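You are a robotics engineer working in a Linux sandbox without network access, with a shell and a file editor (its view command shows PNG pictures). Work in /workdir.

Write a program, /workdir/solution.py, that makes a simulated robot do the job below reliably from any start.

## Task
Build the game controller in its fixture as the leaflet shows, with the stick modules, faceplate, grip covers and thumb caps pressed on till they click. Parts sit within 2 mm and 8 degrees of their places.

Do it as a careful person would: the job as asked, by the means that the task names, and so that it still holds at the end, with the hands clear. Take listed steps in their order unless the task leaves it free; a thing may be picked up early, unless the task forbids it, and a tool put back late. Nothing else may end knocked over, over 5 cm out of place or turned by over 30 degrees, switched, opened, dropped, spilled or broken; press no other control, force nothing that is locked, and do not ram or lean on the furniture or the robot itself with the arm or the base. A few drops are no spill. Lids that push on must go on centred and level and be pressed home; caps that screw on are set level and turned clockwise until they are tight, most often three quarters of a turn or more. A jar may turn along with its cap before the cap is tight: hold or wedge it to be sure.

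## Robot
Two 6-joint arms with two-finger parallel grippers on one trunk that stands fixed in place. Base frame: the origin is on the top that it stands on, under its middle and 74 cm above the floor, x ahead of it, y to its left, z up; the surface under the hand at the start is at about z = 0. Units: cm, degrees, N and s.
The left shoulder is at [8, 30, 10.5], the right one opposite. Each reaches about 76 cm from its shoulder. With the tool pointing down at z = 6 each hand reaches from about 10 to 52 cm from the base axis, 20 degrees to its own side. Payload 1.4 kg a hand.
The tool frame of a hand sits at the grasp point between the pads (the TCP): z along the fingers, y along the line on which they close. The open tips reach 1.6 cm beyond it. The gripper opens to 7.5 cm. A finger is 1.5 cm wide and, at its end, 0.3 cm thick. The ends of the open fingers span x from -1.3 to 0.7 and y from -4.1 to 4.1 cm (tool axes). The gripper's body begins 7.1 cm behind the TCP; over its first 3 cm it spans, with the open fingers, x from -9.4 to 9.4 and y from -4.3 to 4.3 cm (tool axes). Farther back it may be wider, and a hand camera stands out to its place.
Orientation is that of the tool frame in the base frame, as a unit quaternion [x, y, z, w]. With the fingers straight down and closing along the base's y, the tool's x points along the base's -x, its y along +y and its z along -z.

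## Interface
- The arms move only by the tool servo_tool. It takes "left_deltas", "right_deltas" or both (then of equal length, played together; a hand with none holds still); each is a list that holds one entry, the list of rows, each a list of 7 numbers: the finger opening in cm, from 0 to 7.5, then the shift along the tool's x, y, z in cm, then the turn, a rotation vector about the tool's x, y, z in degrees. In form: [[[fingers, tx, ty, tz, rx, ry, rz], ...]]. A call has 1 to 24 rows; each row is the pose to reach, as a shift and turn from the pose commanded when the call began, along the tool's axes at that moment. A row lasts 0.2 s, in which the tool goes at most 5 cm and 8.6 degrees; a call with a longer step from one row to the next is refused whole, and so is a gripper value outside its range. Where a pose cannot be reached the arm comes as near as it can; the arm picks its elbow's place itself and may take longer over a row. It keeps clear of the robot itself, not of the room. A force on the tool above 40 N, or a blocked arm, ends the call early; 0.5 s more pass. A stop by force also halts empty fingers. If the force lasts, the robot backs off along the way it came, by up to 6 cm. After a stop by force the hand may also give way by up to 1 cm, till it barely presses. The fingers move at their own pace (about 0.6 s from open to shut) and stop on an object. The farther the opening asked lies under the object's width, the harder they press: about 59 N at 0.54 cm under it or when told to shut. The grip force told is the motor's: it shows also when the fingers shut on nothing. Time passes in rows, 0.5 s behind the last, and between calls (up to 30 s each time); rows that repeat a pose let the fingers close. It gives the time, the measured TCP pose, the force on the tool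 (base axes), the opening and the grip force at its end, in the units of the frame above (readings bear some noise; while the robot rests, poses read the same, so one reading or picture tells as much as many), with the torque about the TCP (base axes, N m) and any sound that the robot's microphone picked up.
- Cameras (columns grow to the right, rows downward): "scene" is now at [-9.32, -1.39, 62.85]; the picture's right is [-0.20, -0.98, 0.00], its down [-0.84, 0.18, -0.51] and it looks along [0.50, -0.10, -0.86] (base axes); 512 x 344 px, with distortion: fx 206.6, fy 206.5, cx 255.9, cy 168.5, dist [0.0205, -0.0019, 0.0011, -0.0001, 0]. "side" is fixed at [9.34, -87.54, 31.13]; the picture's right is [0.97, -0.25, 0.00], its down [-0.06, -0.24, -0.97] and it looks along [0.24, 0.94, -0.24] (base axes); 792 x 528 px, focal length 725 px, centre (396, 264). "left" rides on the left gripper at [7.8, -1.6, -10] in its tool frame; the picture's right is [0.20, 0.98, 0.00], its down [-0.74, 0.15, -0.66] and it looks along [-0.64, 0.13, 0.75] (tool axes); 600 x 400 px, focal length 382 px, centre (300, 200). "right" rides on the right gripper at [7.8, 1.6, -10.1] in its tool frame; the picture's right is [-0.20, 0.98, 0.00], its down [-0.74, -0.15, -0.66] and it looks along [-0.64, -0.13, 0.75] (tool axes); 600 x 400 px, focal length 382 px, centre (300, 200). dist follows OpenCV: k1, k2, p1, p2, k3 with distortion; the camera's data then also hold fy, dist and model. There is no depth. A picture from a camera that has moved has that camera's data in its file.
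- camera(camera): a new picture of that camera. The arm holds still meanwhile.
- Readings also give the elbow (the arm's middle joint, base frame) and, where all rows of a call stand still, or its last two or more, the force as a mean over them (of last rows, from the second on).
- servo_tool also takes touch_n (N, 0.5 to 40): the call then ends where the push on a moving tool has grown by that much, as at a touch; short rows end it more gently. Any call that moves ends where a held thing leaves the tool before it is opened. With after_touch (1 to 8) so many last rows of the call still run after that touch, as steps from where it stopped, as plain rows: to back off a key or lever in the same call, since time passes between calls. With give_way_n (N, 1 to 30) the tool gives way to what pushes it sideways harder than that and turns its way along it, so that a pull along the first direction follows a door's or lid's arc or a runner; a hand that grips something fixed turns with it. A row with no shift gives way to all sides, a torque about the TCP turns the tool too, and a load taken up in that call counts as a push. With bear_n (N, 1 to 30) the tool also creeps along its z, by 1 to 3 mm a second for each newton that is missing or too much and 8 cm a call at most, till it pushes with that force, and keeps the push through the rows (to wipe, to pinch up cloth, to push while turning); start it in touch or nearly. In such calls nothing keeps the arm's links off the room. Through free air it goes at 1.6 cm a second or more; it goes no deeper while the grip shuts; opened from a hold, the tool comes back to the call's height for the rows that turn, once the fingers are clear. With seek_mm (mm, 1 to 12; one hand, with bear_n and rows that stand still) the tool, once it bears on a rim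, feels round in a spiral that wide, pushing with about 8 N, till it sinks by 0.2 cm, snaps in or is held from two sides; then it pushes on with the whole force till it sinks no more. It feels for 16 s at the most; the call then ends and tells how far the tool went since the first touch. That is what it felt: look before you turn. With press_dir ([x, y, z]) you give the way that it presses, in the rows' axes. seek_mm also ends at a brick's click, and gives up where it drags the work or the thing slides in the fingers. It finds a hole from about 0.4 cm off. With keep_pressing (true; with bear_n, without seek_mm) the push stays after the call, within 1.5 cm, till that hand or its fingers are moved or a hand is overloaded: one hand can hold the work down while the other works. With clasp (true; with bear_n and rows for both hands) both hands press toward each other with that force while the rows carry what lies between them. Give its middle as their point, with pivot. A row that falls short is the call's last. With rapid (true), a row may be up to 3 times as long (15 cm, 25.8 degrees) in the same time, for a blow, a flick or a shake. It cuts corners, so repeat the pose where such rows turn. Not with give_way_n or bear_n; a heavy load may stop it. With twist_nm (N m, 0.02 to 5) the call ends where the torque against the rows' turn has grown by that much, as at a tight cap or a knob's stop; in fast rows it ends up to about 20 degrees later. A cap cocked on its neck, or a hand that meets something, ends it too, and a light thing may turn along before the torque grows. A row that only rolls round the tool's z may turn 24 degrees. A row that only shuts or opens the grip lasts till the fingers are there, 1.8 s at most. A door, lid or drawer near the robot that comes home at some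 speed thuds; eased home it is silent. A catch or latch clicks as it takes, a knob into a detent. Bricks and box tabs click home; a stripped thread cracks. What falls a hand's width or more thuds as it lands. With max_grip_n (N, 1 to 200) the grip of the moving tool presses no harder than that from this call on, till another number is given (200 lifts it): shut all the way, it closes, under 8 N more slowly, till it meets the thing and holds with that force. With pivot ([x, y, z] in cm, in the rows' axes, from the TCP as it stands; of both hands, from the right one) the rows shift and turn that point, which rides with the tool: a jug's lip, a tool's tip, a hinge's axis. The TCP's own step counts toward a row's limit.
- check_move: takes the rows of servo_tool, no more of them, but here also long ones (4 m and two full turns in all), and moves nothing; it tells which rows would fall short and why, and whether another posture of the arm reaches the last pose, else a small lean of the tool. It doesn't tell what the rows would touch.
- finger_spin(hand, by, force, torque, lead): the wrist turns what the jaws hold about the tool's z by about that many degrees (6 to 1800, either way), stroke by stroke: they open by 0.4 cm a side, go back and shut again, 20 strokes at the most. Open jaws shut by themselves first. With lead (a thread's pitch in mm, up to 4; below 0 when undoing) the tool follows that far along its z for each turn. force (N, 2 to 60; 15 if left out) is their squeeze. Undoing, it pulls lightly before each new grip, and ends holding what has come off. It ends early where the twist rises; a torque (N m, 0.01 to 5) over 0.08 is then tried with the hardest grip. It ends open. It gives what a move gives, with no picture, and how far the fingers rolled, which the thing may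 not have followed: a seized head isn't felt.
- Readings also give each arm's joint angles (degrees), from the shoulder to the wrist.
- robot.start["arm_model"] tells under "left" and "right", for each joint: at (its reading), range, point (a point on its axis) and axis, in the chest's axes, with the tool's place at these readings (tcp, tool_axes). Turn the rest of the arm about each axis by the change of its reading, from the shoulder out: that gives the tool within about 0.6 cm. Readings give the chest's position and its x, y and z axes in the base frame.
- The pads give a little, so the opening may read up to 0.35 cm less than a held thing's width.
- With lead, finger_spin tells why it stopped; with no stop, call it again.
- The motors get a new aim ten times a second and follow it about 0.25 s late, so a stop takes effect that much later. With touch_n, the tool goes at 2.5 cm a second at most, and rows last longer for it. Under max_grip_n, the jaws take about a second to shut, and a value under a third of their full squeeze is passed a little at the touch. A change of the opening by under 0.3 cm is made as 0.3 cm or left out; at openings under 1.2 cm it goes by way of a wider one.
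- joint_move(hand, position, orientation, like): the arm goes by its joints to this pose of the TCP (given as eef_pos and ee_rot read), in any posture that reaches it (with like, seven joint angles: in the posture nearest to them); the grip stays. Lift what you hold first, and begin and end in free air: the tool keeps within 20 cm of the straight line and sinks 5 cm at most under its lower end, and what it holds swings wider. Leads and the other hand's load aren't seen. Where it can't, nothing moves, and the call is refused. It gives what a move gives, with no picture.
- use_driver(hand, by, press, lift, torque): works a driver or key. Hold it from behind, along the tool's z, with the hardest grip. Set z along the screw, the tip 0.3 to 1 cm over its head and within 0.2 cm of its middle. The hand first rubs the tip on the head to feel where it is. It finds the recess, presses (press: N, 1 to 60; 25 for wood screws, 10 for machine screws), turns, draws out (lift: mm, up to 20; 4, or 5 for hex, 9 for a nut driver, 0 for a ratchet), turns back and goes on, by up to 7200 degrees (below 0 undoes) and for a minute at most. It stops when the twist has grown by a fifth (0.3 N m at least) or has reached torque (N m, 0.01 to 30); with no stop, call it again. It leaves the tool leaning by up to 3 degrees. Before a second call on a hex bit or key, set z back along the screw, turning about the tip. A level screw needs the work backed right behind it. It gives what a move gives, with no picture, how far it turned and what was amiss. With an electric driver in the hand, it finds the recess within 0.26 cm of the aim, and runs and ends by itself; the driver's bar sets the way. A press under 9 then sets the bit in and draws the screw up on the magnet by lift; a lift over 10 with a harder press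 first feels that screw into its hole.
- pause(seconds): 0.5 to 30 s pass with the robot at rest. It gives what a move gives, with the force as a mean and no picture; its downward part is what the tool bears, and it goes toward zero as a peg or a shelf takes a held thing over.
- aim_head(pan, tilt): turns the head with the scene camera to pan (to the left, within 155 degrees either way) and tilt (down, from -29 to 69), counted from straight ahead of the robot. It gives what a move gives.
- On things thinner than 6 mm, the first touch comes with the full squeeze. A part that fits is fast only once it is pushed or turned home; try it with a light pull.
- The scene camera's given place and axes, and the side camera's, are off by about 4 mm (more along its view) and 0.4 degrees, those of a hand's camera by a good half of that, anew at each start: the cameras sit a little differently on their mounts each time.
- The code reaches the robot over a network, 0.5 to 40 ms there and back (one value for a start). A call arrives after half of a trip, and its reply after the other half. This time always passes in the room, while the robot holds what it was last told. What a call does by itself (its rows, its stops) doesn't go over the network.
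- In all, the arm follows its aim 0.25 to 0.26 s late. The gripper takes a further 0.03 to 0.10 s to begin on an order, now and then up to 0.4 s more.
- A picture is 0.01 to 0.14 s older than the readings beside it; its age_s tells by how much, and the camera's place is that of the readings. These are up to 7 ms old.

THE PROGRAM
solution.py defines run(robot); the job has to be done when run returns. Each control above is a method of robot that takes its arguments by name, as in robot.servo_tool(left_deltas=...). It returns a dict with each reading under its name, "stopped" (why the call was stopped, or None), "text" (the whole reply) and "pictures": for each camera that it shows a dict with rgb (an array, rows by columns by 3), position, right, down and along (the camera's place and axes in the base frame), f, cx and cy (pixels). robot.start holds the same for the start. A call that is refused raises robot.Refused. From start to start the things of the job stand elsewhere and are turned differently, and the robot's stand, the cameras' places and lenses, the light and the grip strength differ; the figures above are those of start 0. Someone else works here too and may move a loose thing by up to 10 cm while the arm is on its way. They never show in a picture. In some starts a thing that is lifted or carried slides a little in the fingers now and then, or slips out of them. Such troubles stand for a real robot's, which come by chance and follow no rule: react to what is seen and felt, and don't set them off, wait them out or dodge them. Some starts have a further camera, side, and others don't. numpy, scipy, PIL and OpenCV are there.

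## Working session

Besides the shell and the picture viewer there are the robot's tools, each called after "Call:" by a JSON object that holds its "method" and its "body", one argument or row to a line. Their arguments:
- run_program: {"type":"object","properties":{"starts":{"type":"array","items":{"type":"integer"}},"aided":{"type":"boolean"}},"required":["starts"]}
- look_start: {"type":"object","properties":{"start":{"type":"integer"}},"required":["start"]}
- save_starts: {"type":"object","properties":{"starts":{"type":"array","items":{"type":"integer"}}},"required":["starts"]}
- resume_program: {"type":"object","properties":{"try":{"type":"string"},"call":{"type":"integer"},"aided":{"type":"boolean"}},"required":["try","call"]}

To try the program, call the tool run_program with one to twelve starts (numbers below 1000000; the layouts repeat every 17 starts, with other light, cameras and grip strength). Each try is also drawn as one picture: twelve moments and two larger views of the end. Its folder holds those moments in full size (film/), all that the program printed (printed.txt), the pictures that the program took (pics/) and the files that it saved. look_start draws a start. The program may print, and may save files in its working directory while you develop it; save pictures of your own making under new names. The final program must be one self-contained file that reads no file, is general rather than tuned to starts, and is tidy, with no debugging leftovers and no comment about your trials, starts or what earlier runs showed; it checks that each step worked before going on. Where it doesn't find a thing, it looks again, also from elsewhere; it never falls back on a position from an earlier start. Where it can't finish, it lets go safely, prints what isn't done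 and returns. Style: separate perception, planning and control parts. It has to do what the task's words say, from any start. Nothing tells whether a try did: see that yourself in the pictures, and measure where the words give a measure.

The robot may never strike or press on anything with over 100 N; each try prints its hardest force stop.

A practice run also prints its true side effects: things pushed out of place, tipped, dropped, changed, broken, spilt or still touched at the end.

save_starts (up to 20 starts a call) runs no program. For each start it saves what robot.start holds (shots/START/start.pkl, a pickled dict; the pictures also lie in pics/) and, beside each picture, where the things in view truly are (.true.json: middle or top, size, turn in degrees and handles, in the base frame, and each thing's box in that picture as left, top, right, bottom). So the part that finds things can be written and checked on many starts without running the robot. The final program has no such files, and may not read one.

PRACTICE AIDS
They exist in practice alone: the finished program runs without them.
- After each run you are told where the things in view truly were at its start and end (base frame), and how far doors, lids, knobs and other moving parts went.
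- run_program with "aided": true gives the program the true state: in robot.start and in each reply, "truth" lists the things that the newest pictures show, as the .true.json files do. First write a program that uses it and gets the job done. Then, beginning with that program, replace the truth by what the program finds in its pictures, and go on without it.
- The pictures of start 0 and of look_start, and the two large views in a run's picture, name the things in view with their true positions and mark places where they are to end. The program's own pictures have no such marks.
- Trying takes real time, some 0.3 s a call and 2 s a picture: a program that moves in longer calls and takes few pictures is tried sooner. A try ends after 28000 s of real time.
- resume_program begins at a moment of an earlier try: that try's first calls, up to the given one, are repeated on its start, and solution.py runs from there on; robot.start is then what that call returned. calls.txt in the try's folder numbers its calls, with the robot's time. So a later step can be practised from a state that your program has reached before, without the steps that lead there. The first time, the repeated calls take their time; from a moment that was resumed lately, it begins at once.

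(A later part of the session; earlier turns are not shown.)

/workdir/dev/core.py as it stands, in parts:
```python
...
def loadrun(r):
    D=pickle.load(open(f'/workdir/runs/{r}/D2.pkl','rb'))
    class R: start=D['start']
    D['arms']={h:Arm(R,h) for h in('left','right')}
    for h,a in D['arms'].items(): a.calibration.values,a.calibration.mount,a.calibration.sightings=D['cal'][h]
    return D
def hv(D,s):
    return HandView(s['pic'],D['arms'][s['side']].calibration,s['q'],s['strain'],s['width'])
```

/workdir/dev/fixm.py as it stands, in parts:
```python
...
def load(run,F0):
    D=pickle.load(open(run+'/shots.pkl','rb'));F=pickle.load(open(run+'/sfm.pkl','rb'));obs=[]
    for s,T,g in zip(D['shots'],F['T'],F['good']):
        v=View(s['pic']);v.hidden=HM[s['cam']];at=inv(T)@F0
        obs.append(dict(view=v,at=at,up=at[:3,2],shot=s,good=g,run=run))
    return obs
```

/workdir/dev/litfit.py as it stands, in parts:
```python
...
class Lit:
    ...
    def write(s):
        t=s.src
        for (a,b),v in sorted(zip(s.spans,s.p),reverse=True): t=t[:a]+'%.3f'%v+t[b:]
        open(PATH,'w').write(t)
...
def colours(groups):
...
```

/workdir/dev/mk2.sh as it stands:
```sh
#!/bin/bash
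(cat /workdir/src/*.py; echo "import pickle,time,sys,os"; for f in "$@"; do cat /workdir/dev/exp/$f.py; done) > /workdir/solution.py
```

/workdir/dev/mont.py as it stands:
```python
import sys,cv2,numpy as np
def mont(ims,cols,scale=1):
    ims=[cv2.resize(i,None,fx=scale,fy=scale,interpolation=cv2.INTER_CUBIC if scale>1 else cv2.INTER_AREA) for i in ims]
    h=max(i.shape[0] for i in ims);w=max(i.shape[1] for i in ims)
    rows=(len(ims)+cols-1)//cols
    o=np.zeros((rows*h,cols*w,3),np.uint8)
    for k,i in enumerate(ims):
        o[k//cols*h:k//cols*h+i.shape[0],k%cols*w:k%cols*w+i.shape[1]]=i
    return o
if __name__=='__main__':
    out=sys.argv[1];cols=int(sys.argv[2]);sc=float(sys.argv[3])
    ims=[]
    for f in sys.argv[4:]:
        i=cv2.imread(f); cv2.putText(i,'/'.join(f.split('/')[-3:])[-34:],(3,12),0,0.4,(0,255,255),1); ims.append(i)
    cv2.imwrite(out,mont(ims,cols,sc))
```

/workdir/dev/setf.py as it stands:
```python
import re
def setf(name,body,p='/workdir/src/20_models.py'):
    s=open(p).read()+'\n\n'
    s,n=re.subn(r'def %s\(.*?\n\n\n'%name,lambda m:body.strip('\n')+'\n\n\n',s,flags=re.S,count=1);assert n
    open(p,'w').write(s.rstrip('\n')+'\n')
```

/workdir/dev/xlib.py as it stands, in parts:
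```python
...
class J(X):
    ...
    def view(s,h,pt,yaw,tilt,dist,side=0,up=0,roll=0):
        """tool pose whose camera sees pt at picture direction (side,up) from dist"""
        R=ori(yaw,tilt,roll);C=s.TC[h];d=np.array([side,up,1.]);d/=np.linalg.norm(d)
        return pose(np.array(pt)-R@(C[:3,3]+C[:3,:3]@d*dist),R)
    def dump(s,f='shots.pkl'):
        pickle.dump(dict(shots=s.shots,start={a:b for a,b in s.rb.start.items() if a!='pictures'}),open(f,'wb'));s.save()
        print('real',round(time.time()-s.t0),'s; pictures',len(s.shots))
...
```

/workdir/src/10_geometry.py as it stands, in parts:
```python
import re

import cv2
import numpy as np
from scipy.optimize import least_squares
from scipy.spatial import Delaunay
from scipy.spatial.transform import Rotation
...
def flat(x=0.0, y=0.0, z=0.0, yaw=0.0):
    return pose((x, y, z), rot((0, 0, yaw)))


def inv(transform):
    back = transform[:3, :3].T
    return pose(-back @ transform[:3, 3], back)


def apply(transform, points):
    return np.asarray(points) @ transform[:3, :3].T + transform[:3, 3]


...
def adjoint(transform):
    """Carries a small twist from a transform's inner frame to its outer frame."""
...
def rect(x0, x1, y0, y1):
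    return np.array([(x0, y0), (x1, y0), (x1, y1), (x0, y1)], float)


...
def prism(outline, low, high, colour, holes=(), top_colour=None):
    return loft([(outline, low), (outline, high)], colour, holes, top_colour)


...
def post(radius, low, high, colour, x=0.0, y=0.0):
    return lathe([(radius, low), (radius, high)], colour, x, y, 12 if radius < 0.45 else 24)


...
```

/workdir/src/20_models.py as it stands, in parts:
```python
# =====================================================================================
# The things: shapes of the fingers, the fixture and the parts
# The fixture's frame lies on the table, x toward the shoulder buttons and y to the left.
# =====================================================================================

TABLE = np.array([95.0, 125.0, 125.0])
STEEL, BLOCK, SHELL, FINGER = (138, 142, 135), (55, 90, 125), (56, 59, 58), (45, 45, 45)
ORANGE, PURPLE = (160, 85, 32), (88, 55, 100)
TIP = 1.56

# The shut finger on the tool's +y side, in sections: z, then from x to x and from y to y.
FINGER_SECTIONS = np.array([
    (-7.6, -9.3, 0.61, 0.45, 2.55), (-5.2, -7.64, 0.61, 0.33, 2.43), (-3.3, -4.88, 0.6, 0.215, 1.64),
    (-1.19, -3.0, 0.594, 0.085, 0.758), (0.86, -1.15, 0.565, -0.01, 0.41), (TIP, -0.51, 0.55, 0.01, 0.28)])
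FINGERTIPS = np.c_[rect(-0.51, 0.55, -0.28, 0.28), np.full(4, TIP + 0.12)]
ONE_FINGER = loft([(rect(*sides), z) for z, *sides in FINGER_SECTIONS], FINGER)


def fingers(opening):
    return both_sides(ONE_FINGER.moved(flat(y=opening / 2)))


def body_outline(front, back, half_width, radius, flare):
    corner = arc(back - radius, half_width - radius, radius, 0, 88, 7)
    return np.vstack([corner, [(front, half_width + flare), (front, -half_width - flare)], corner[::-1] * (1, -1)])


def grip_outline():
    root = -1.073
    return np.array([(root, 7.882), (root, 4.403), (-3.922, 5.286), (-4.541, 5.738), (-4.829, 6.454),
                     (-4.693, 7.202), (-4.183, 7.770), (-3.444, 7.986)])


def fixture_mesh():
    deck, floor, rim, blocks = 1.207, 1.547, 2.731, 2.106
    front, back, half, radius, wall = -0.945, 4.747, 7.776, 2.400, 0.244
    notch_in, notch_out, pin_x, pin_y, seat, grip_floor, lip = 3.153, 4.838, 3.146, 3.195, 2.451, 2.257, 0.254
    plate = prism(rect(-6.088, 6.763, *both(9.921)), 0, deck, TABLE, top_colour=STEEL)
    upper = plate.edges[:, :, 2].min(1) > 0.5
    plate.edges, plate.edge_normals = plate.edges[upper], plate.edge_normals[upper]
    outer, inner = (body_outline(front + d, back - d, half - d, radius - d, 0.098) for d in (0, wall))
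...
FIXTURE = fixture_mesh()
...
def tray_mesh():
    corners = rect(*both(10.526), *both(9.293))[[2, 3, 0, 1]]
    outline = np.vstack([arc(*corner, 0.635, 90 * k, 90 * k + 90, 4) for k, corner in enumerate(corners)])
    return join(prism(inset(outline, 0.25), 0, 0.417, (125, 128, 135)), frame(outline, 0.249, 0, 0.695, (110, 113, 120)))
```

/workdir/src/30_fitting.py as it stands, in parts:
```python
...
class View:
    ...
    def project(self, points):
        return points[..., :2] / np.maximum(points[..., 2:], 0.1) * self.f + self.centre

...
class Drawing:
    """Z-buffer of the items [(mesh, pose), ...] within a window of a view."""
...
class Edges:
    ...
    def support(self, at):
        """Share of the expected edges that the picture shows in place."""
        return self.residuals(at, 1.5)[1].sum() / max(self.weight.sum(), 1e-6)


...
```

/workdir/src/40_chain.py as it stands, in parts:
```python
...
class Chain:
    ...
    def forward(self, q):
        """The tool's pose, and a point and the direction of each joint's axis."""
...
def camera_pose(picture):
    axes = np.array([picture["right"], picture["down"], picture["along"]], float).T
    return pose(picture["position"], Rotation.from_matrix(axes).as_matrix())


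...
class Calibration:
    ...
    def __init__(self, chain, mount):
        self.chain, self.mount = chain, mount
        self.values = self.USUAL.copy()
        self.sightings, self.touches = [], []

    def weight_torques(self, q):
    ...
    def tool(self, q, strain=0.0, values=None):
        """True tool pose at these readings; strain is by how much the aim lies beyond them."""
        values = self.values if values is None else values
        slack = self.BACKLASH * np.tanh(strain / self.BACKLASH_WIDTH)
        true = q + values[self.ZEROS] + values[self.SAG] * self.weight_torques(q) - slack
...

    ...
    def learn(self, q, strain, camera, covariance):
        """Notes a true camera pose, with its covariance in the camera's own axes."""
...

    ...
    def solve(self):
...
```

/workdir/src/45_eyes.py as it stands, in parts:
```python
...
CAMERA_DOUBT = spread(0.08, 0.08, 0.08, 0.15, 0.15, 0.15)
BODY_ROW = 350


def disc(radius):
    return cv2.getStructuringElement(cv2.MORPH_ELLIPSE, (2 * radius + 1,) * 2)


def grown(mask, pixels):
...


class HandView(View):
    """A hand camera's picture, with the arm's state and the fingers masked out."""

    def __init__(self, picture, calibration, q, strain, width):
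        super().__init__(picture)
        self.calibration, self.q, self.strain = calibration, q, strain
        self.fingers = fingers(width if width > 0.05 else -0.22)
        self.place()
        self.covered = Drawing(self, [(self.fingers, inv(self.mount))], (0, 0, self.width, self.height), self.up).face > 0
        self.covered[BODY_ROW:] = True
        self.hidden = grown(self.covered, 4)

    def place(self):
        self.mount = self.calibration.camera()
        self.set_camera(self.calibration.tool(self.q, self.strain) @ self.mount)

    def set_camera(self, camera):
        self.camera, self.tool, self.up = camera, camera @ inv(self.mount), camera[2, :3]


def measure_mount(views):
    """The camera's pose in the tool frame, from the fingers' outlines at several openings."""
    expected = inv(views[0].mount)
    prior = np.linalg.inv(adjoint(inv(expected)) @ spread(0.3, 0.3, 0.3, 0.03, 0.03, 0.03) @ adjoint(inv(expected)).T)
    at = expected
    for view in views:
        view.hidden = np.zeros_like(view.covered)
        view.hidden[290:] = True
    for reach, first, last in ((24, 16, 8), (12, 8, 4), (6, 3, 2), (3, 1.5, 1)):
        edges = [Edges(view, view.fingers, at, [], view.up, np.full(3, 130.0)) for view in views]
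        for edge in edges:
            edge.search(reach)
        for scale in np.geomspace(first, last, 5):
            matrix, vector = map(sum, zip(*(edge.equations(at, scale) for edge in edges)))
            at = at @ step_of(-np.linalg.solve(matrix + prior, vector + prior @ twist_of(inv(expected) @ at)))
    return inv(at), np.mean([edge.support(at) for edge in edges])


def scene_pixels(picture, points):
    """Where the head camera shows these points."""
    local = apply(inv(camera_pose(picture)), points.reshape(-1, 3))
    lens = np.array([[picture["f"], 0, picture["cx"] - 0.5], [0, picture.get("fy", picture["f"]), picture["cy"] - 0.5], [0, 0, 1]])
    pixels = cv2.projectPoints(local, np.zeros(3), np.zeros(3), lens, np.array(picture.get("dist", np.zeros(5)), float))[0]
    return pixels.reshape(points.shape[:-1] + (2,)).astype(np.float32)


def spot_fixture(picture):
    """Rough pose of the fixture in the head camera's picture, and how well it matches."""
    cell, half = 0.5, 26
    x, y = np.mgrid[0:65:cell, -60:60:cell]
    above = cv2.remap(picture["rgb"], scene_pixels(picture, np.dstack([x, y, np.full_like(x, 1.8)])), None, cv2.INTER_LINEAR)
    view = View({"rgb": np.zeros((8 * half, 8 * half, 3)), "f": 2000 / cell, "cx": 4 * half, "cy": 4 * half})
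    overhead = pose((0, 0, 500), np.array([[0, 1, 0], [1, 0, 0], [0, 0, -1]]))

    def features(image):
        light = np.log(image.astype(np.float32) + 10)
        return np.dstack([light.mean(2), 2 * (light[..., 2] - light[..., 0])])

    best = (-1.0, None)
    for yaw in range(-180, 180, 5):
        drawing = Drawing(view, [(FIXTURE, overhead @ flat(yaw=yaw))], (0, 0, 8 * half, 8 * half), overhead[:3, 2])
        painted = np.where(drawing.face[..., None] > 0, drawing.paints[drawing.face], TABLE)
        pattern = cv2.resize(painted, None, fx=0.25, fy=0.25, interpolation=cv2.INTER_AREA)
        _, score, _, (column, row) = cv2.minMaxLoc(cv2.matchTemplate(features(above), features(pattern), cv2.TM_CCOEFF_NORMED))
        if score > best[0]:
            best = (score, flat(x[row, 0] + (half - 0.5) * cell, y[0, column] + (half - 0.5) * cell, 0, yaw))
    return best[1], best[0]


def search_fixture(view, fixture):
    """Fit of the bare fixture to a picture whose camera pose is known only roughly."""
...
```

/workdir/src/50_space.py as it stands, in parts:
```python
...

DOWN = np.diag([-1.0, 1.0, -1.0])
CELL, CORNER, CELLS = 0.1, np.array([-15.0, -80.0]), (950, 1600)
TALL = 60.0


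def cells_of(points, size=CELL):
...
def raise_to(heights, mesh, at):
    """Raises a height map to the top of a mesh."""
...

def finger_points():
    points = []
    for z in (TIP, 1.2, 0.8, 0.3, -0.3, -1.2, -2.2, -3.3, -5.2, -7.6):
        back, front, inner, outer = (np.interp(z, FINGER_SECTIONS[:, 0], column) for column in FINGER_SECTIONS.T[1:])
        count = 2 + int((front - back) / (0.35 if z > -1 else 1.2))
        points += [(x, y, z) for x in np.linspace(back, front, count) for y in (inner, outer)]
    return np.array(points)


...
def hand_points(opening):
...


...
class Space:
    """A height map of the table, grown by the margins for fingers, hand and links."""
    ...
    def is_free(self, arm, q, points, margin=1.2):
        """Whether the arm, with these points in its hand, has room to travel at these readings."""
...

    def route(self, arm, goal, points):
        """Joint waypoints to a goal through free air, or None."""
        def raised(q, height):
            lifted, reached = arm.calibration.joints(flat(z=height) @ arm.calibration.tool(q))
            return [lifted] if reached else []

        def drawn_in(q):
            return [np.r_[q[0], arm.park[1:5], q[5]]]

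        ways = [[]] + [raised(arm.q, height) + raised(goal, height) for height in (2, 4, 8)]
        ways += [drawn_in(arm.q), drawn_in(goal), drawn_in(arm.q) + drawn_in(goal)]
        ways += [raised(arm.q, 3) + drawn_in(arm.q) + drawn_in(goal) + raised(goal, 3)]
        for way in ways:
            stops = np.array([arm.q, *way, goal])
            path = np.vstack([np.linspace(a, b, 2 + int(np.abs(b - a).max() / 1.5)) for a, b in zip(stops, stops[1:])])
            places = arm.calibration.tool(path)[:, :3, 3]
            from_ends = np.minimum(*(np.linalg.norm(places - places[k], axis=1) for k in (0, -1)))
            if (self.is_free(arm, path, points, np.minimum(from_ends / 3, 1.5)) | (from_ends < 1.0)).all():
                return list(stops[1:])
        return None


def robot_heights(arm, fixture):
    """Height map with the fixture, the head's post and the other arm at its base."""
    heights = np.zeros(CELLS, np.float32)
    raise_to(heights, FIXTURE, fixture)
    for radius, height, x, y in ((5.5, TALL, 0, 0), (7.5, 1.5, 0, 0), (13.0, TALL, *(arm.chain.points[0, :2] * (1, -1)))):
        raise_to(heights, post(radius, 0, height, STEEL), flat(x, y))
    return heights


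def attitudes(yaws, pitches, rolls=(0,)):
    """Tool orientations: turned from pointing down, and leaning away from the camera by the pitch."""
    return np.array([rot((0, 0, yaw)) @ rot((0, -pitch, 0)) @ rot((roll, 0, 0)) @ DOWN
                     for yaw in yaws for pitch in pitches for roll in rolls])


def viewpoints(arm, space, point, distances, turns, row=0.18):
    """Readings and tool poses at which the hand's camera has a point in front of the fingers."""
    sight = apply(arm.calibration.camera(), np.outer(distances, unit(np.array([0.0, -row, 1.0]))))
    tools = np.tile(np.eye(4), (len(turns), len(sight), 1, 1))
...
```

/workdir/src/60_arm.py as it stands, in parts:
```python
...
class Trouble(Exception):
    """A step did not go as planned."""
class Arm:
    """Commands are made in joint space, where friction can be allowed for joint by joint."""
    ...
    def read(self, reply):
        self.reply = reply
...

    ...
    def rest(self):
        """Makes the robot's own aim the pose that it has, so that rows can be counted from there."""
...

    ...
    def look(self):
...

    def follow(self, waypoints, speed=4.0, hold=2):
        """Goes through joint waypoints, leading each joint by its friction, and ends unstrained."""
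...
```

View /workdir/dev/v/a.png

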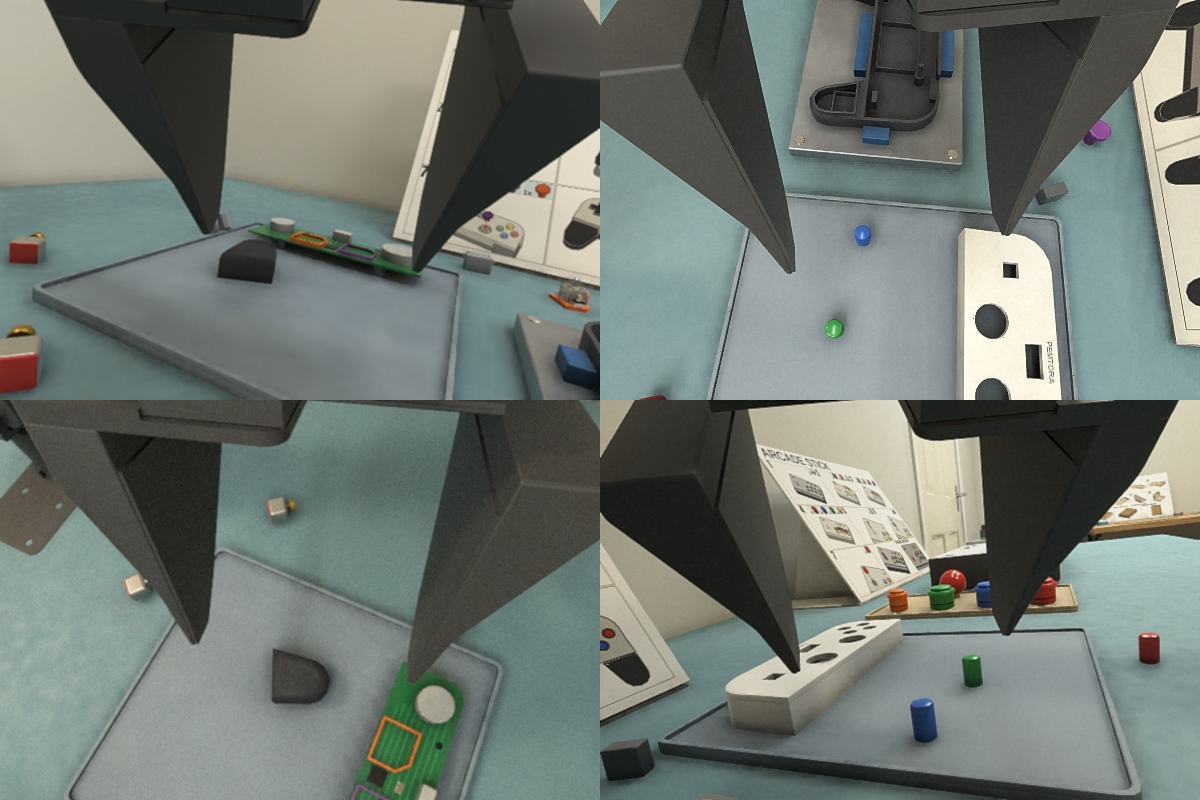

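```bash
cd /workdir/dev; cat > t.py <<'E'
from core import *
import json,collections
for r in('015_start0','015_start17','015_start34'):
    D=loadrun(r);fx=D['fixture'][:3,3]
    X,Y=np.mgrid[10:50:.5,-40:42:.5];P=np.dstack([X,Y,0*X]).reshape(-1,3)
    d=np.maximum(np.abs(P[:,0]-fx[0]-3.15)-11.2,np.abs(np.abs(P[:,1]-fx[1])-23.2)-10)
    fxd=np.maximum(np.abs(P[:,0]-fx[0])-7,np.abs(P[:,1]-fx[1])-10)
    for side in('left','right'):
      o={'table':[],'tray':[]}
      for s in D['S'][::2]:
        if s['side']!=side: continue
        v=hv(D,s);L=apply(inv(v.camera),P);p=v.project(L).astype(int);ok=(L[:,2]>3)&(L[:,2]<35)&(p>=0).all(1)&(p<(600,400)).all(1);ok[ok]=~v.hidden[p[ok,1],p[ok,0]]
        for n,m in(('table',(d>2)&(fxd>3)),('tray',d<-2)):
            k=ok&m
            if k.sum()>100:
                c=np.log(cv2.GaussianBlur(v.smooth,(0,0),1.2)[p[k,1],p[k,0]]+8);f=np.c_[c.mean(1),c[:,0]-c[:,1],c[:,2]-c[:,1]];md=np.median(f,0);o[n].append(np.r_[md,1.5*np.median(np.abs(f-md),0)])
      for n,a in o.items(): a=np.array(a);print(r[4:],side,n,len(a),np.median(a,0),'sd',a[:,:3].std(0))
T=collections.Counter()
for s in range(17):
    d=json.load(open(f'/workdir/shots/{s}/pics/000_scene.true.json'))
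    print(s,[(t['name'][:9],t['tilt'],t['foot_top_z'][0]) for t in d['things'] if t['tilt']>1 or t['foot_top_z'][0] not in(0,.4,1.3)],[(t['name'][:9],t['centre'][:2]) for t in d['things'] if min(np.hypot(t['centre'][0]-6,abs(t['centre'][1])-30),99)>52 or np.hypot(t['centre'][0]-6,abs(t['centre'][1])-30)<14 or abs(t['centre'][1])>46])
E
python3 t.py
```

```text
start0 left table 36 [ 4.895 -0.181 -0.008  0.095  0.012  0.009] sd [0.107 0.015 0.008]
start0 left tray 25 [ 4.864 -0.062  0.006  0.193  0.01   0.009] sd [0.274 0.044 0.113]
start0 right table 43 [ 4.899 -0.172 -0.019  0.139  0.016  0.013] sd [0.138 0.013 0.007]
start0 right tray 25 [ 5.04  -0.054  0.002  0.132  0.009  0.01 ] sd [0.141 0.024 0.027]
start17 left table 36 [ 4.733 -0.092 -0.059  0.101  0.012  0.01 ] sd [0.119 0.014 0.006]
start17 left tray 29 [ 4.729  0.024 -0.044  0.22   0.008  0.013] sd [0.238 0.108 0.104]
start17 right table 40 [ 4.615 -0.096 -0.078  0.145  0.016  0.015] sd [0.16  0.052 0.019]
start17 right tray 30 [ 4.731  0.018 -0.056  0.127  0.011  0.015] sd [0.223 0.026 0.029]
start34 left table 37 [ 4.881 -0.176 -0.041  0.11   0.014  0.013] sd [0.122 0.015 0.009]
start34 left tray 23 [ 4.781 -0.054 -0.031  0.202  0.015  0.02 ] sd [0.245 0.02  0.117]
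start34 right table 43 [ 4.817 -0.172 -0.037  0.11   0.018  0.016] sd [0.117 0.014 0.013]
start34 right tray 25 [ 4.923 -0.055 -0.023  0.139  0.012  0.015] sd [0.179 0.029 0.031]
0 [('shoulder ', 24, -0.1)] []
1 [] [('red face ', [19.1, -51.0])]
2 [] [('red face ', [26.2, -47.5]), ('centre bu', [15.9, -51.2]), ('orange st', [62.1, -1.1])]
3 [] [('battery p', [18.9, 51.5]), ('left grip', [45.2, 52.3]), ('purple st', [32.9, 55.9])]
4 [] [('shoulder ', [14.9, 19.8]), ('rumble mo', [19.7, 47.1]), ('left grip', [32.3, 55.9])]
5 [] [('shoulder ', [17.8, -33.5]), ('red face ', [37.8, -49.9])]
6 [] [('left grip', [28.9, 46.3])]
7 [] [('direction', [36.6, -53.0]), ('centre bu', [16.6, -29.6])]
8 [] [('green fac', [16.1, -20.6]), ('orange st', [12.8, 26.1])]
9 [] [('rumble mo', [18.3, 31.0]), ('green fac', [15.2, -21.6])]
10 [] [('green fac', [15.5, -20.5]), ('orange st', [19.0, 25.3])]
11 [] [('rumble mo', [16.9, 31.3]), ('rumble mo', [15.3, 23.3]), ('red face ', [14.0, -24.6])]
12 [] []
13 [] []
14 [('direction', 44, -0.6)] []
15 [] [('main circ', [43.6, 46.1]), ('rumble mo', [16.6, 38.2]), ('shoulder ', [18.7, 53.4]), ('orange st', [7.6, 48.0]), ('left grip', [41.4, 64.3])]
16 [] [('direction', [12.6, -23.2]), ('centre bu', [17.3, -26.6])]
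```

```bash
cd /workdir; python3 - <<'E'
import re
p='src/10_geometry.py';t=open(p).read()
t=t.replace("import re\n\nimport cv2","from functools import cached_property\nfrom itertools import product\n\nimport cv2").replace("import Delaunay","import ConvexHull, Delaunay")
open(p,'w').write(t)
p='src/20_models.py';t=open(p).read()
t=t.replace("TIP + 0.12","TIP + 0.15")
open(p,'w').write(t)
p='src/45_eyes.py';t=open(p).read()
a=t.index('class HandView');b=t.index('def measure_mount')
t=t[:a]+'''def tones_of(rgb):
    """Logarithmic brightness, redness and blueness."""
    light = np.log(np.asarray(rgb, np.float32) + 8)
    return np.stack([light.mean(-1), light[..., 0] - light[..., 1], light[..., 2] - light[..., 1]], -1)


class PlacedView(View):
    """A picture whose camera has a known pose, and sees the bare table in a known tone."""

    camera = table_tone = None

    @property
    def up(self):
        return self.camera[2, :3]

    def sample(self, image, points):
        """An image's values at points of the world, and whether the picture shows these."""
        local = apply(inv(self.camera), points)
        pixels = np.rint(self.project(local)).astype(int)
        x, y = np.clip(pixels[..., 0], 0, self.width - 1), np.clip(pixels[..., 1], 0, self.height - 1)
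        return image[y, x], (local[..., 2] > 2) & (x == pixels[..., 0]) & (y == pixels[..., 1]) & ~self.hidden[y, x]

    def point_at(self, pixels, height):
        """Where the rays through these pixels come down to a height."""
        rays = self.rays(pixels) @ self.camera[:3, :3].T
        return self.camera[:3, 3] + rays * ((height - self.camera[2, 3]) / np.minimum(rays[..., 2], -1e-3))[..., None]

    @cached_property
    def tones(self):
        """Each pixel's tones, relative to the table's."""
        tones = tones_of(cv2.GaussianBlur(self.smooth, (0, 0), 0.7)) - self.table_tone
        plain = (surfaces_of(tones) > 0) & ~self.hidden
        if plain.sum() > 3000:
            tones[..., 0] -= np.median(tones[plain, 0])
        return tones

    @cached_property
    def surfaces(self):
        return surfaces_of(self.tones)


def surfaces_of(tones):
    """Labels of the pixels that look like bare table or bare tray."""
    table, tray = (np.hypot(tones[..., 1] - red, tones[..., 2] - blue) for red, blue in ((0, 0), TRAY_TINT))
    lit = (tones[..., 0] > -0.8) & (tones[..., 0] < 0.55)
    return np.select([lit & (table < 0.06), lit & (tray < 0.045)], [BARE_TABLE, BARE_TRAY]).astype(np.uint8)


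def measure_table_tone(views, fixture):
    """The tone in which a camera sees the table: that of the least red surface round the fixture."""
    x, y = np.mgrid[-20:20:0.5, -20:20:0.5]
    around = apply(fixture, np.dstack([x, y, 0 * x])[(np.abs(x) > 8) | (np.abs(y) > 11.5)])
    samples = [view.sample(cv2.GaussianBlur(view.smooth, (0, 0), 1), around) for view in views]
    tones = tones_of(np.concatenate([colours[shown] for colours, shown in samples]))
    return np.median(tones[np.abs(tones[:, 1] - np.percentile(tones[:, 1], 20)) < 0.05], 0)


class HeadView(PlacedView):
    """The head camera's picture without its distortion."""

    def __init__(self, picture):
        f, cx, cy = picture["f"], picture["cx"] - 0.5, picture["cy"] - 0.5
        lens, ideal = (np.array([[f, 0, cx], [0, fy, cy], [0, 0, 1]]) for fy in (picture.get("fy", f), f))
        bend = np.array(picture.get("dist", np.zeros(5)), float)
        super().__init__({**picture, "rgb": cv2.undistort(np.ascontiguousarray(picture["rgb"], np.uint8), lens, bend, None, ideal)})
        self.camera, self.hidden = camera_pose(picture), self.rgb.max(2) == 0


class HandView(PlacedView):
    """A hand camera's picture, with the arm's state and the fingers masked out."""

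    def __init__(self, picture, calibration, q, strain, width):
        super().__init__(picture)
        self.calibration, self.q, self.strain = calibration, q, strain
        self.fingers = fingers(width if width > 0.05 else -0.22)
        self.place()

    def place(self):
        """Takes over what the calibration knows by now."""
        self.mount, self.table_tone = self.calibration.camera(), self.calibration.table_tone
        self.tool = self.calibration.tool(self.q, self.strain)
        self.camera = self.tool @ self.mount
        covered = Drawing(self, [(self.fingers, inv(self.mount))], (0, 0, self.width, self.height), self.up).face > 0
        covered[BODY_ROW:] = True
        self.hidden = grown(covered, 4)


'''+t[b:]
t=t.replace("BODY_ROW = 350\n","BODY_ROW = 350\nTRAY_TINT = (0.12, 0.015)\nBARE_TABLE, BARE_TRAY = 1, 2\n")
t=t.replace("np.zeros_like(view.covered)","np.zeros_like(view.hidden)")
a=t.index('def scene_pixels');b=t.index('def spot_fixture')
t=t[:a]+t[b:]
t=t.replace('def spot_fixture(picture):','def spot_fixture(head):').replace('''    above = cv2.remap(picture["rgb"], scene_pixels(picture, np.dstack([x, y, np.full_like(x, 1.8)])), None, cv2.INTER_LINEAR)
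''','''    above = head.sample(head.smooth, np.dstack([x, y, np.full_like(x, 1.8)]))[0]
''')
open(p,'w').write(t)
p='src/40_chain.py';t=open(p).read()
t=t.replace("        self.sightings, self.touches = [], []\n","        self.sightings, self.touches, self.table_tone = [], [], None\n")
open(p,'w').write(t)
E
cd dev; cat > t.py <<'E'
from core import *
ims=[]
for s in(1,3,8,15):
    st=pickle.load(open(f'/workdir/shots/{s}/start.pkl','rb'));h=HeadView(st['pictures']['scene']);fx,sc=spot_fixture(h);h.table_tone=measure_table_tone([h],fx);print(fx[:2,3],sc,h.table_tone)
    x,y=np.mgrid[-15:80:.5,-80:80:.5];G=np.dstack([x,y,0*x])
    lab,ok=h.sample(h.surfaces,G);c,_=h.sample(h.rgb,G)
    ims+=[c[::-1,::-1,::-1].copy(),(np.array([[0,0,0],[0,160,0],[160,160,160]],np.uint8)[lab*ok])[::-1,::-1].copy()]
cv2.imwrite('v/a.png',mont(ims,4))
E
python3 t.py
```

```text
[ 31.25 -16.25] 0.7212820649147034 [ 4.794 -0.16  -0.025]
[30.75 13.75] 0.6691150665283203 [ 4.538 -0.179 -0.051]
[27.25  8.75] 0.7044690251350403 [ 4.749 -0.15  -0.06 ]
[32.25 23.75] 0.6747480034828186 [ 4.859 -0.133 -0.052]
```

View /workdir/dev/v/a.png

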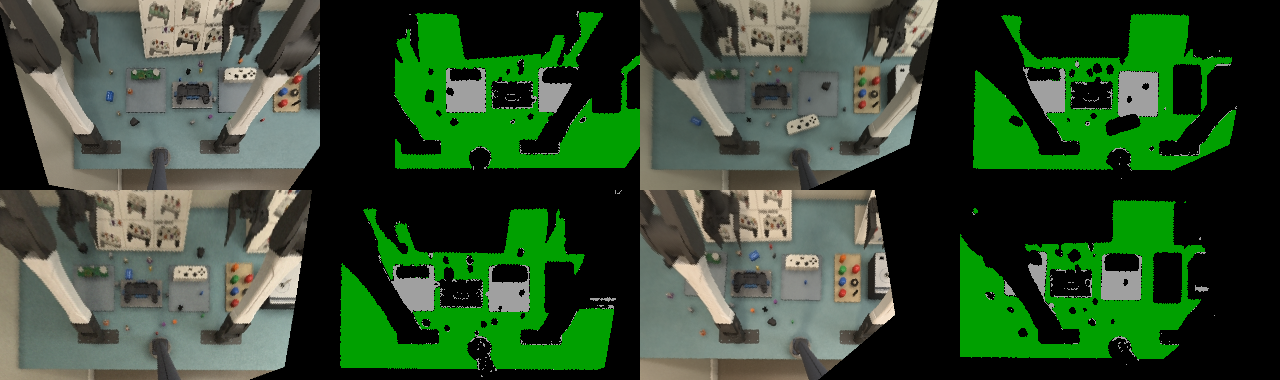

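```bash
cd /workdir; python3 - <<'E'
p='src/50_space.py';t=open(p).read()
a=t.index('CELL, CORNER');b=t.index('def finger_points')
maps=t[a:b]
t=t[:a]+'\n\n'+t[b:]
a=t.index('    def route(');b=t.index('def attitudes')
t=t[:a]+'''    def route(self, arm, goal, points):
        """Joint waypoints to a goal through free air, or None."""
        def raised(q, height):
            lifted, reached = arm.calibration.joints(flat(z=height) @ arm.calibration.tool(q))
            return [lifted] if reached else []

        def drawn_in(q):
            return [np.r_[q[0], arm.park[1:5], q[5]]]

        def ways():
            yield []
            for height in (2, 4, 8):
                yield from (raised(arm.q, height) + raised(goal, height), raised(arm.q, height), raised(goal, height))
            for out, back in product(([], raised(arm.q, 3)), ([], raised(goal, 3))):
                for between in (drawn_in(arm.q), drawn_in(goal), drawn_in(arm.q) + drawn_in(goal)):
                    yield out + between + back
            chance = np.random.default_rng(0)
            for k in range(400):
                near = [q + chance.uniform(0, 0.8) * (drawn_in(q)[0] - q) + chance.normal(0, 10, 6) for q in (arm.q, goal)]
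                yield raised(arm.q, 2)[:k % 2] + list(np.clip(near, arm.chain.low + 5, arm.chain.high - 5)) + raised(goal, 2)[:k // 2 % 2]

        for way in ways():
            stops = np.array([arm.q, *way, goal])
            path = np.vstack([np.linspace(a, b, 2 + int(np.abs(b - a).max() / 1.5)) for a, b in zip(stops, stops[1:])])
            places = arm.calibration.tool(path)[:, :3, 3]
            from_ends = np.minimum(*(np.linalg.norm(places - places[k], axis=1) for k in (0, -1)))
            if (self.is_free(arm, path, points, np.minimum(from_ends / 3, 1.5)) | (from_ends < 1.0)).all():
                return list(stops[1:])
        return None


def space_for(arm, other, heights):
    """The room of one arm between the things, the head's post and the other arm, parked."""
    heights = heights.copy()
    tool, joints, _ = other.chain.forward(other.park)
    for radius, height, place in ((5.5, TALL, (0, 0)), (7.5, 1.5, (0, 0)), (9.0, TALL, joints[0]), (13.0, TALL, tool[:3, 3])):
        raise_to(heights, post(radius, 0, height, STEEL), flat(*place[:2]))
    for each in (arm, other):
        raise_to(heights, BASE_PLATE, flat(*each.chain.points[0, :2]))
    return Space(heights)


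'''+t[b:]
t=t.replace("DOWN = np.diag([-1.0, 1.0, -1.0])\n\n\n","DOWN = np.diag([-1.0, 1.0, -1.0])\nBASE_PLATE = prism(rect(-3.8, 3.8, -10.2, 10.2), 0, 0.6, STEEL)\n\n\n")
t+='''

def shown_well(view, cameras, points):
    """How well, from 0 to 1, cameras like this view's show points on the table."""
    offsets = points - cameras[:, None, :3, 3]
    local = offsets @ cameras[:, :3, :3]
    x, y = np.moveaxis(np.clip(view.project(local), 0, (view.width - 1, view.height - 1)).astype(int), -1, 0)
    masked = grown(view.hidden | np.pad(np.zeros((view.height - 2, view.width - 2), bool), 1, constant_values=True), 12)
    distance = np.linalg.norm(offsets, axis=-1)
    return ~masked[y, x] * np.clip((-offsets[..., 2] / distance - 0.35) / 0.3, 0, 1) * np.clip((55 - distance) / 18, 0, 1)


def plan_survey(spaces, view, points, limit, chance):
    """Arms and readings for views that together show these points, each from two sides."""
    turns = attitudes(range(0, 360, 30), (-50, -35, -20, -5, 10), (-25, 0, 25))
    options, quality = [], []
    for (arm, space), point in product(spaces.items(), chance.permutation(points)[:70]):
        q, tools = viewpoints(arm, space, point, (22, 28, 34), turns[chance.random(len(turns)) < 0.4], row=0.3)
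        cameras = tools @ arm.calibration.camera()
        chosen = chance.permutation(np.flatnonzero((cameras[:, 2, 2] < -0.5) & (tools[:, 2, 3] > 6)))[:10]
        options += [(arm, each) for each in q[chosen]]
        quality.append(shown_well(view, cameras[chosen], points))
    quality, need, plan = np.concatenate(quality), np.full(len(points), 2.0), []
    while options and len(plan) < limit:
        gains = (need ** 2 - np.maximum(need - quality, 0) ** 2).sum(1)
        best = gains.argmax()
        if gains[best] < 0.025 * len(points):
            break
        plan.append(options[best])
        need, quality[best] = np.maximum(need - quality[best], 0), 0
    return plan
'''
open(p,'w').write(t)
open('src/47_world.py','w').write('''# =====================================================================================
# Perception, part 4: the map of the table
# =====================================================================================

'''+maps.replace("TALL = 60.0\n","""COARSE = 5 * CELL
GROUND = np.dstack([*(np.mgrid[:CELLS[0] // 5, :CELLS[1] // 5] + 0.5) * COARSE + CORNER[:, None, None], np.zeros((190, 320))])
TALL = 60.0
""")+'''def opened(mask, cells):
    return cv2.morphologyEx(mask.astype(np.uint8), cv2.MORPH_OPEN, disc(cells)) > 0


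def backdrop_heights(heads, fixture, bases):
    """Coarse heights of whatever is much larger than a part, from where the head can't see the table.

    Such things may rise steeply from their near edge, as the leaflets do, till the table shows behind them.
    """
    bare = [opened(head.surfaces > 0, 1) for head in heads]

    def seen_through(height):
        return np.any([np.logical_and(*head.sample(mask, GROUND + (0, 0, height))) for head, mask in zip(heads, bare)], 0)

    known = (np.abs(apply(inv(fixture), GROUND)[..., :2]) < (9, 12)).all(-1)
    for base in bases:
        known |= np.linalg.norm(GROUND[..., :2] - base[:2], axis=-1) < 17
    large = opened(~seen_through(0) & ~known, 11)
    run = np.zeros(large.shape)
    for row in range(1, len(run)):
        run[row] = large[row] * (run[row - 1] + COARSE)
    heights = np.minimum(2.0 * np.maximum(run - 0.5, 0), TALL)
    for height in range(30, 2, -1):
        heights = np.where(seen_through(height), np.minimum(heights, height), heights)
    return heights.astype(np.float32)


class Thing:
    """A part with its pose, that pose's covariance in the part's own frame, and how well it matched."""

    def __init__(self, shape, at, doubt=None, score=0.0):
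        self.shape, self.at, self.doubt, self.score = shape, at, doubt, score

    @property
    def middle(self):
        return apply(self.at, self.shape.middle)


class World:
    """Where the things are, in a frame that is tied to the head's first sight of the fixture."""

    def __init__(self, fixture, backdrop):
        self.fixture, self.backdrop = fixture, backdrop
        self.trays, self.loose, self.seated = [], [], []

    def heights(self, without=None):
        """Height map of everything but one thing. Before any part is found, one may lie anywhere."""
        heights = np.kron(self.backdrop, np.ones((5, 5), np.float32))
        placed = [(thing.shape.mesh, thing.at) for thing in self.loose + self.seated if thing is not without]
        for mesh, at in [(FIXTURE, self.fixture)] + [(TRAY, tray) for tray in self.trays] + placed:
            raise_to(heights, mesh, at)
        return heights if self.loose or self.seated else np.maximum(heights, 2.6)

    def search_area(self, arms):
        """Points 2 cm apart on the table around the fixture, within reach of an arm."""
        points = GROUND[::4, ::4][self.backdrop[::4, ::4] == 0]
        reach = np.min([np.linalg.norm(points[:, :2] - arm.chain.points[0, :2], axis=1) for arm in arms], 0)
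        return points[(reach > 6) & (reach < 66) & (points[:, 0] > 3) & (np.linalg.norm(points - self.fixture[:3, 3], axis=1) < 48)]
''')
p='src/20_models.py';t=open(p).read()
t+="\n\nTRAY = tray_mesh()\n"
open(p,'w').write(t)
open('src/70_bench.py','w').write('''# =====================================================================================
# Control, part 2: getting about the table and looking at it
# =====================================================================================

OPEN = 7.5


class Bench:
    """The two arms and the world. One arm works at a time while the other is parked."""

    def __init__(self, robot):
        self.robot, self.chance = robot, np.random.default_rng(1)
        self.arms = [Arm(robot, side) for side in ("left", "right")]
        self.world, self.working, self.views = None, None, []

    def space(self, arm, without=None):
        return space_for(arm, next(other for other in self.arms if other is not arm), self.world.heights(without))

    def go(self, arm, q, points=None, without=None, speed=4.0):
        """Travels to these readings; the points are those of the fingers and of what they hold."""
        if self.working not in (None, arm):
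            self.park()
        way = self.space(arm, without).route(arm, q, hand_points(OPEN)[::3] if points is None else points)
        if way is None:
            raise Trouble("the %s arm has no free way" % arm.side)
        self.working = arm
        arm.follow(way, speed)

    def park(self):
        arm, self.working = self.working, None
        arm.opening = OPEN
        arm.follow(self.space(arm).route(arm, arm.park, hand_points(OPEN)[::3]) or [arm.park], 5.0)

    def get_bearings(self):
        """Parks the arms, and finds the fixture and the large things with the head camera."""
        heads = [HeadView(self.robot.start["pictures"]["scene"])]
        for arm in self.arms:
            arm.rest()
            arm.follow([arm.park])
        for pan in (50, -50, 0):
            self.robot.aim_head(pan=pan, tilt=52)
            heads.append(HeadView(self.robot.camera(camera="scene")["pictures"]["scene"]))
        for head in heads:
            fixture, score = spot_fixture(head)
            if score > 0.5:
                break
        else:
            raise Trouble("the fixture was not found")
        for head in heads:
            head.table_tone = measure_table_tone([head], fixture)
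        self.heads = heads
        self.world = World(fixture, backdrop_heights(heads, fixture, [arm.chain.points[0] for arm in self.arms]))

    def calibrate(self, arm, count=10):
        """Learns an arm's errors from views of the bare fixture in postures that differ widely."""
        calibration, fixture, views = arm.calibration, self.world.fixture, []
        space, turns = self.space(arm), attitudes(range(0, 360, 15), range(-30, 46, 15), (-20, 0, 20))
        tried = []
        while len(views) < count and len(tried) < 3 * count:
            rough = len(views) < 2
            q, tools = viewpoints(arm, space, apply(fixture, (0.5, 0, 2)), (26, 32) if rough else (17, 21, 26), turns)
            steepness = -(tools @ calibration.camera())[:, 2, 2]
            if views:
                merit = 30 * steepness + np.min([np.linalg.norm((q - old) * (1, 1, 1, 1, 1, 0.35), axis=1) for old in tried], 0)
            else:
                merit = 100 * steepness - 0.3 * np.abs(q[:, 4:] - (90, 0)).sum(1) + self.chance.normal(0, 5 * len(tried), len(q))
            merit -= 1000 * np.maximum(0.45 - steepness, 0) + 1000 * (tools[:, 2, 3] < (9 if rough else 5))
            if not len(q):
                break
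            tried.append(q[merit.argmax()])
            arm.opening = (OPEN, 4.5, 1.5)[len(views) % 3]
            try:
                self.go(arm, tried[-1])
            except Trouble:
                continue
            view = arm.look()
            fit = search_fixture(view, fixture)
            if fit.support > 0.45:
                views.append(view)
                calibration.learn(view.q, view.strain, fixture @ inv(fit.at), adjoint(fit.at) @ fit.covariance @ adjoint(fit.at).T)
                calibration.solve()
        if len(views) < 3:
            raise Trouble("the %s hand's camera did not find the fixture" % arm.side)
        calibration.mount = measure_mount(views)
        calibration.solve()
        for view in views:
            view.place()
        calibration.table_tone = measure_table_tone(views, fixture)
        self.views += views

    def look_over(self, points, limit):
        """Takes pictures that together show these points of the table."""
        plan = plan_survey({arm: self.space(arm) for arm in self.arms}, self.views[0], points, limit, self.chance)
        views = []
        while plan:
            arm, q = plan.pop(np.argmin([np.abs(q - arm.q).max() + 1000 * (arm is not self.working) for arm, q in plan]))
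            arm.opening = OPEN
            try:
                self.go(arm, q)
            except Trouble:
                continue
            views.append(arm.look())
        return views
''')
p='src/45_eyes.py';t=open(p).read()
t=t.replace("    return inv(at), np.mean([edge.support(at) for edge in edges])","    return inv(at)")
open(p,'w').write(t)
E
cat > dev/exp/x.py <<'E'
T00=time.time()
def packed(v): return dict(pic=dict(rgb=v.rgb,f=v.f,cx=v.centre[0]+.5,cy=v.centre[1]+.5),q=v.q,strain=v.strain,width=v.opening,side=v.side)
_look=Arm.look
def _l(arm):
    v=_look(arm);v.opening=arm.width;v.side=arm.side;return v
Arm.look=_l
_ti=Trouble.__init__
def _t(s,m): print('TROUBLE',m[:60],'..',m[-110:] if len(m)>170 else m[60:]);_ti(s,m)
Trouble.__init__=_t
def cals(b): return {a.side:(a.calibration.values,a.calibration.mount,a.calibration.sightings,a.calibration.table_tone) for a in b.arms}
E
cat > dev/exp/e11.py <<'E'
def run(robot):
    b=Bench(robot);V=[];tr=[]
    try:
        b.get_bearings()
        for a in b.arms: b.calibrate(a)
        t=time.time()-T00
        V=b.look_over(b.world.search_area(b.arms),24)
        b.park()
        print(len(V),round(t),round(time.time()-T00),[len(a.calibration.sightings) for a in b.arms])
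    finally:
        pickle.dump(dict(S=[packed(v) for v in V],C=[packed(v) for v in b.views],heads=[dict(rgb=h.rgb,f=h.f,centre=h.centre,camera=h.camera) for h in b.heads],fixture=b.world.fixture,backdrop=b.world.backdrop,start=dict(robot.start),cal=cals(b)),open('D.pkl','wb'))
E
dev/mk2.sh x e11; python3 -c "import solution"
```

```text
(no output)
```

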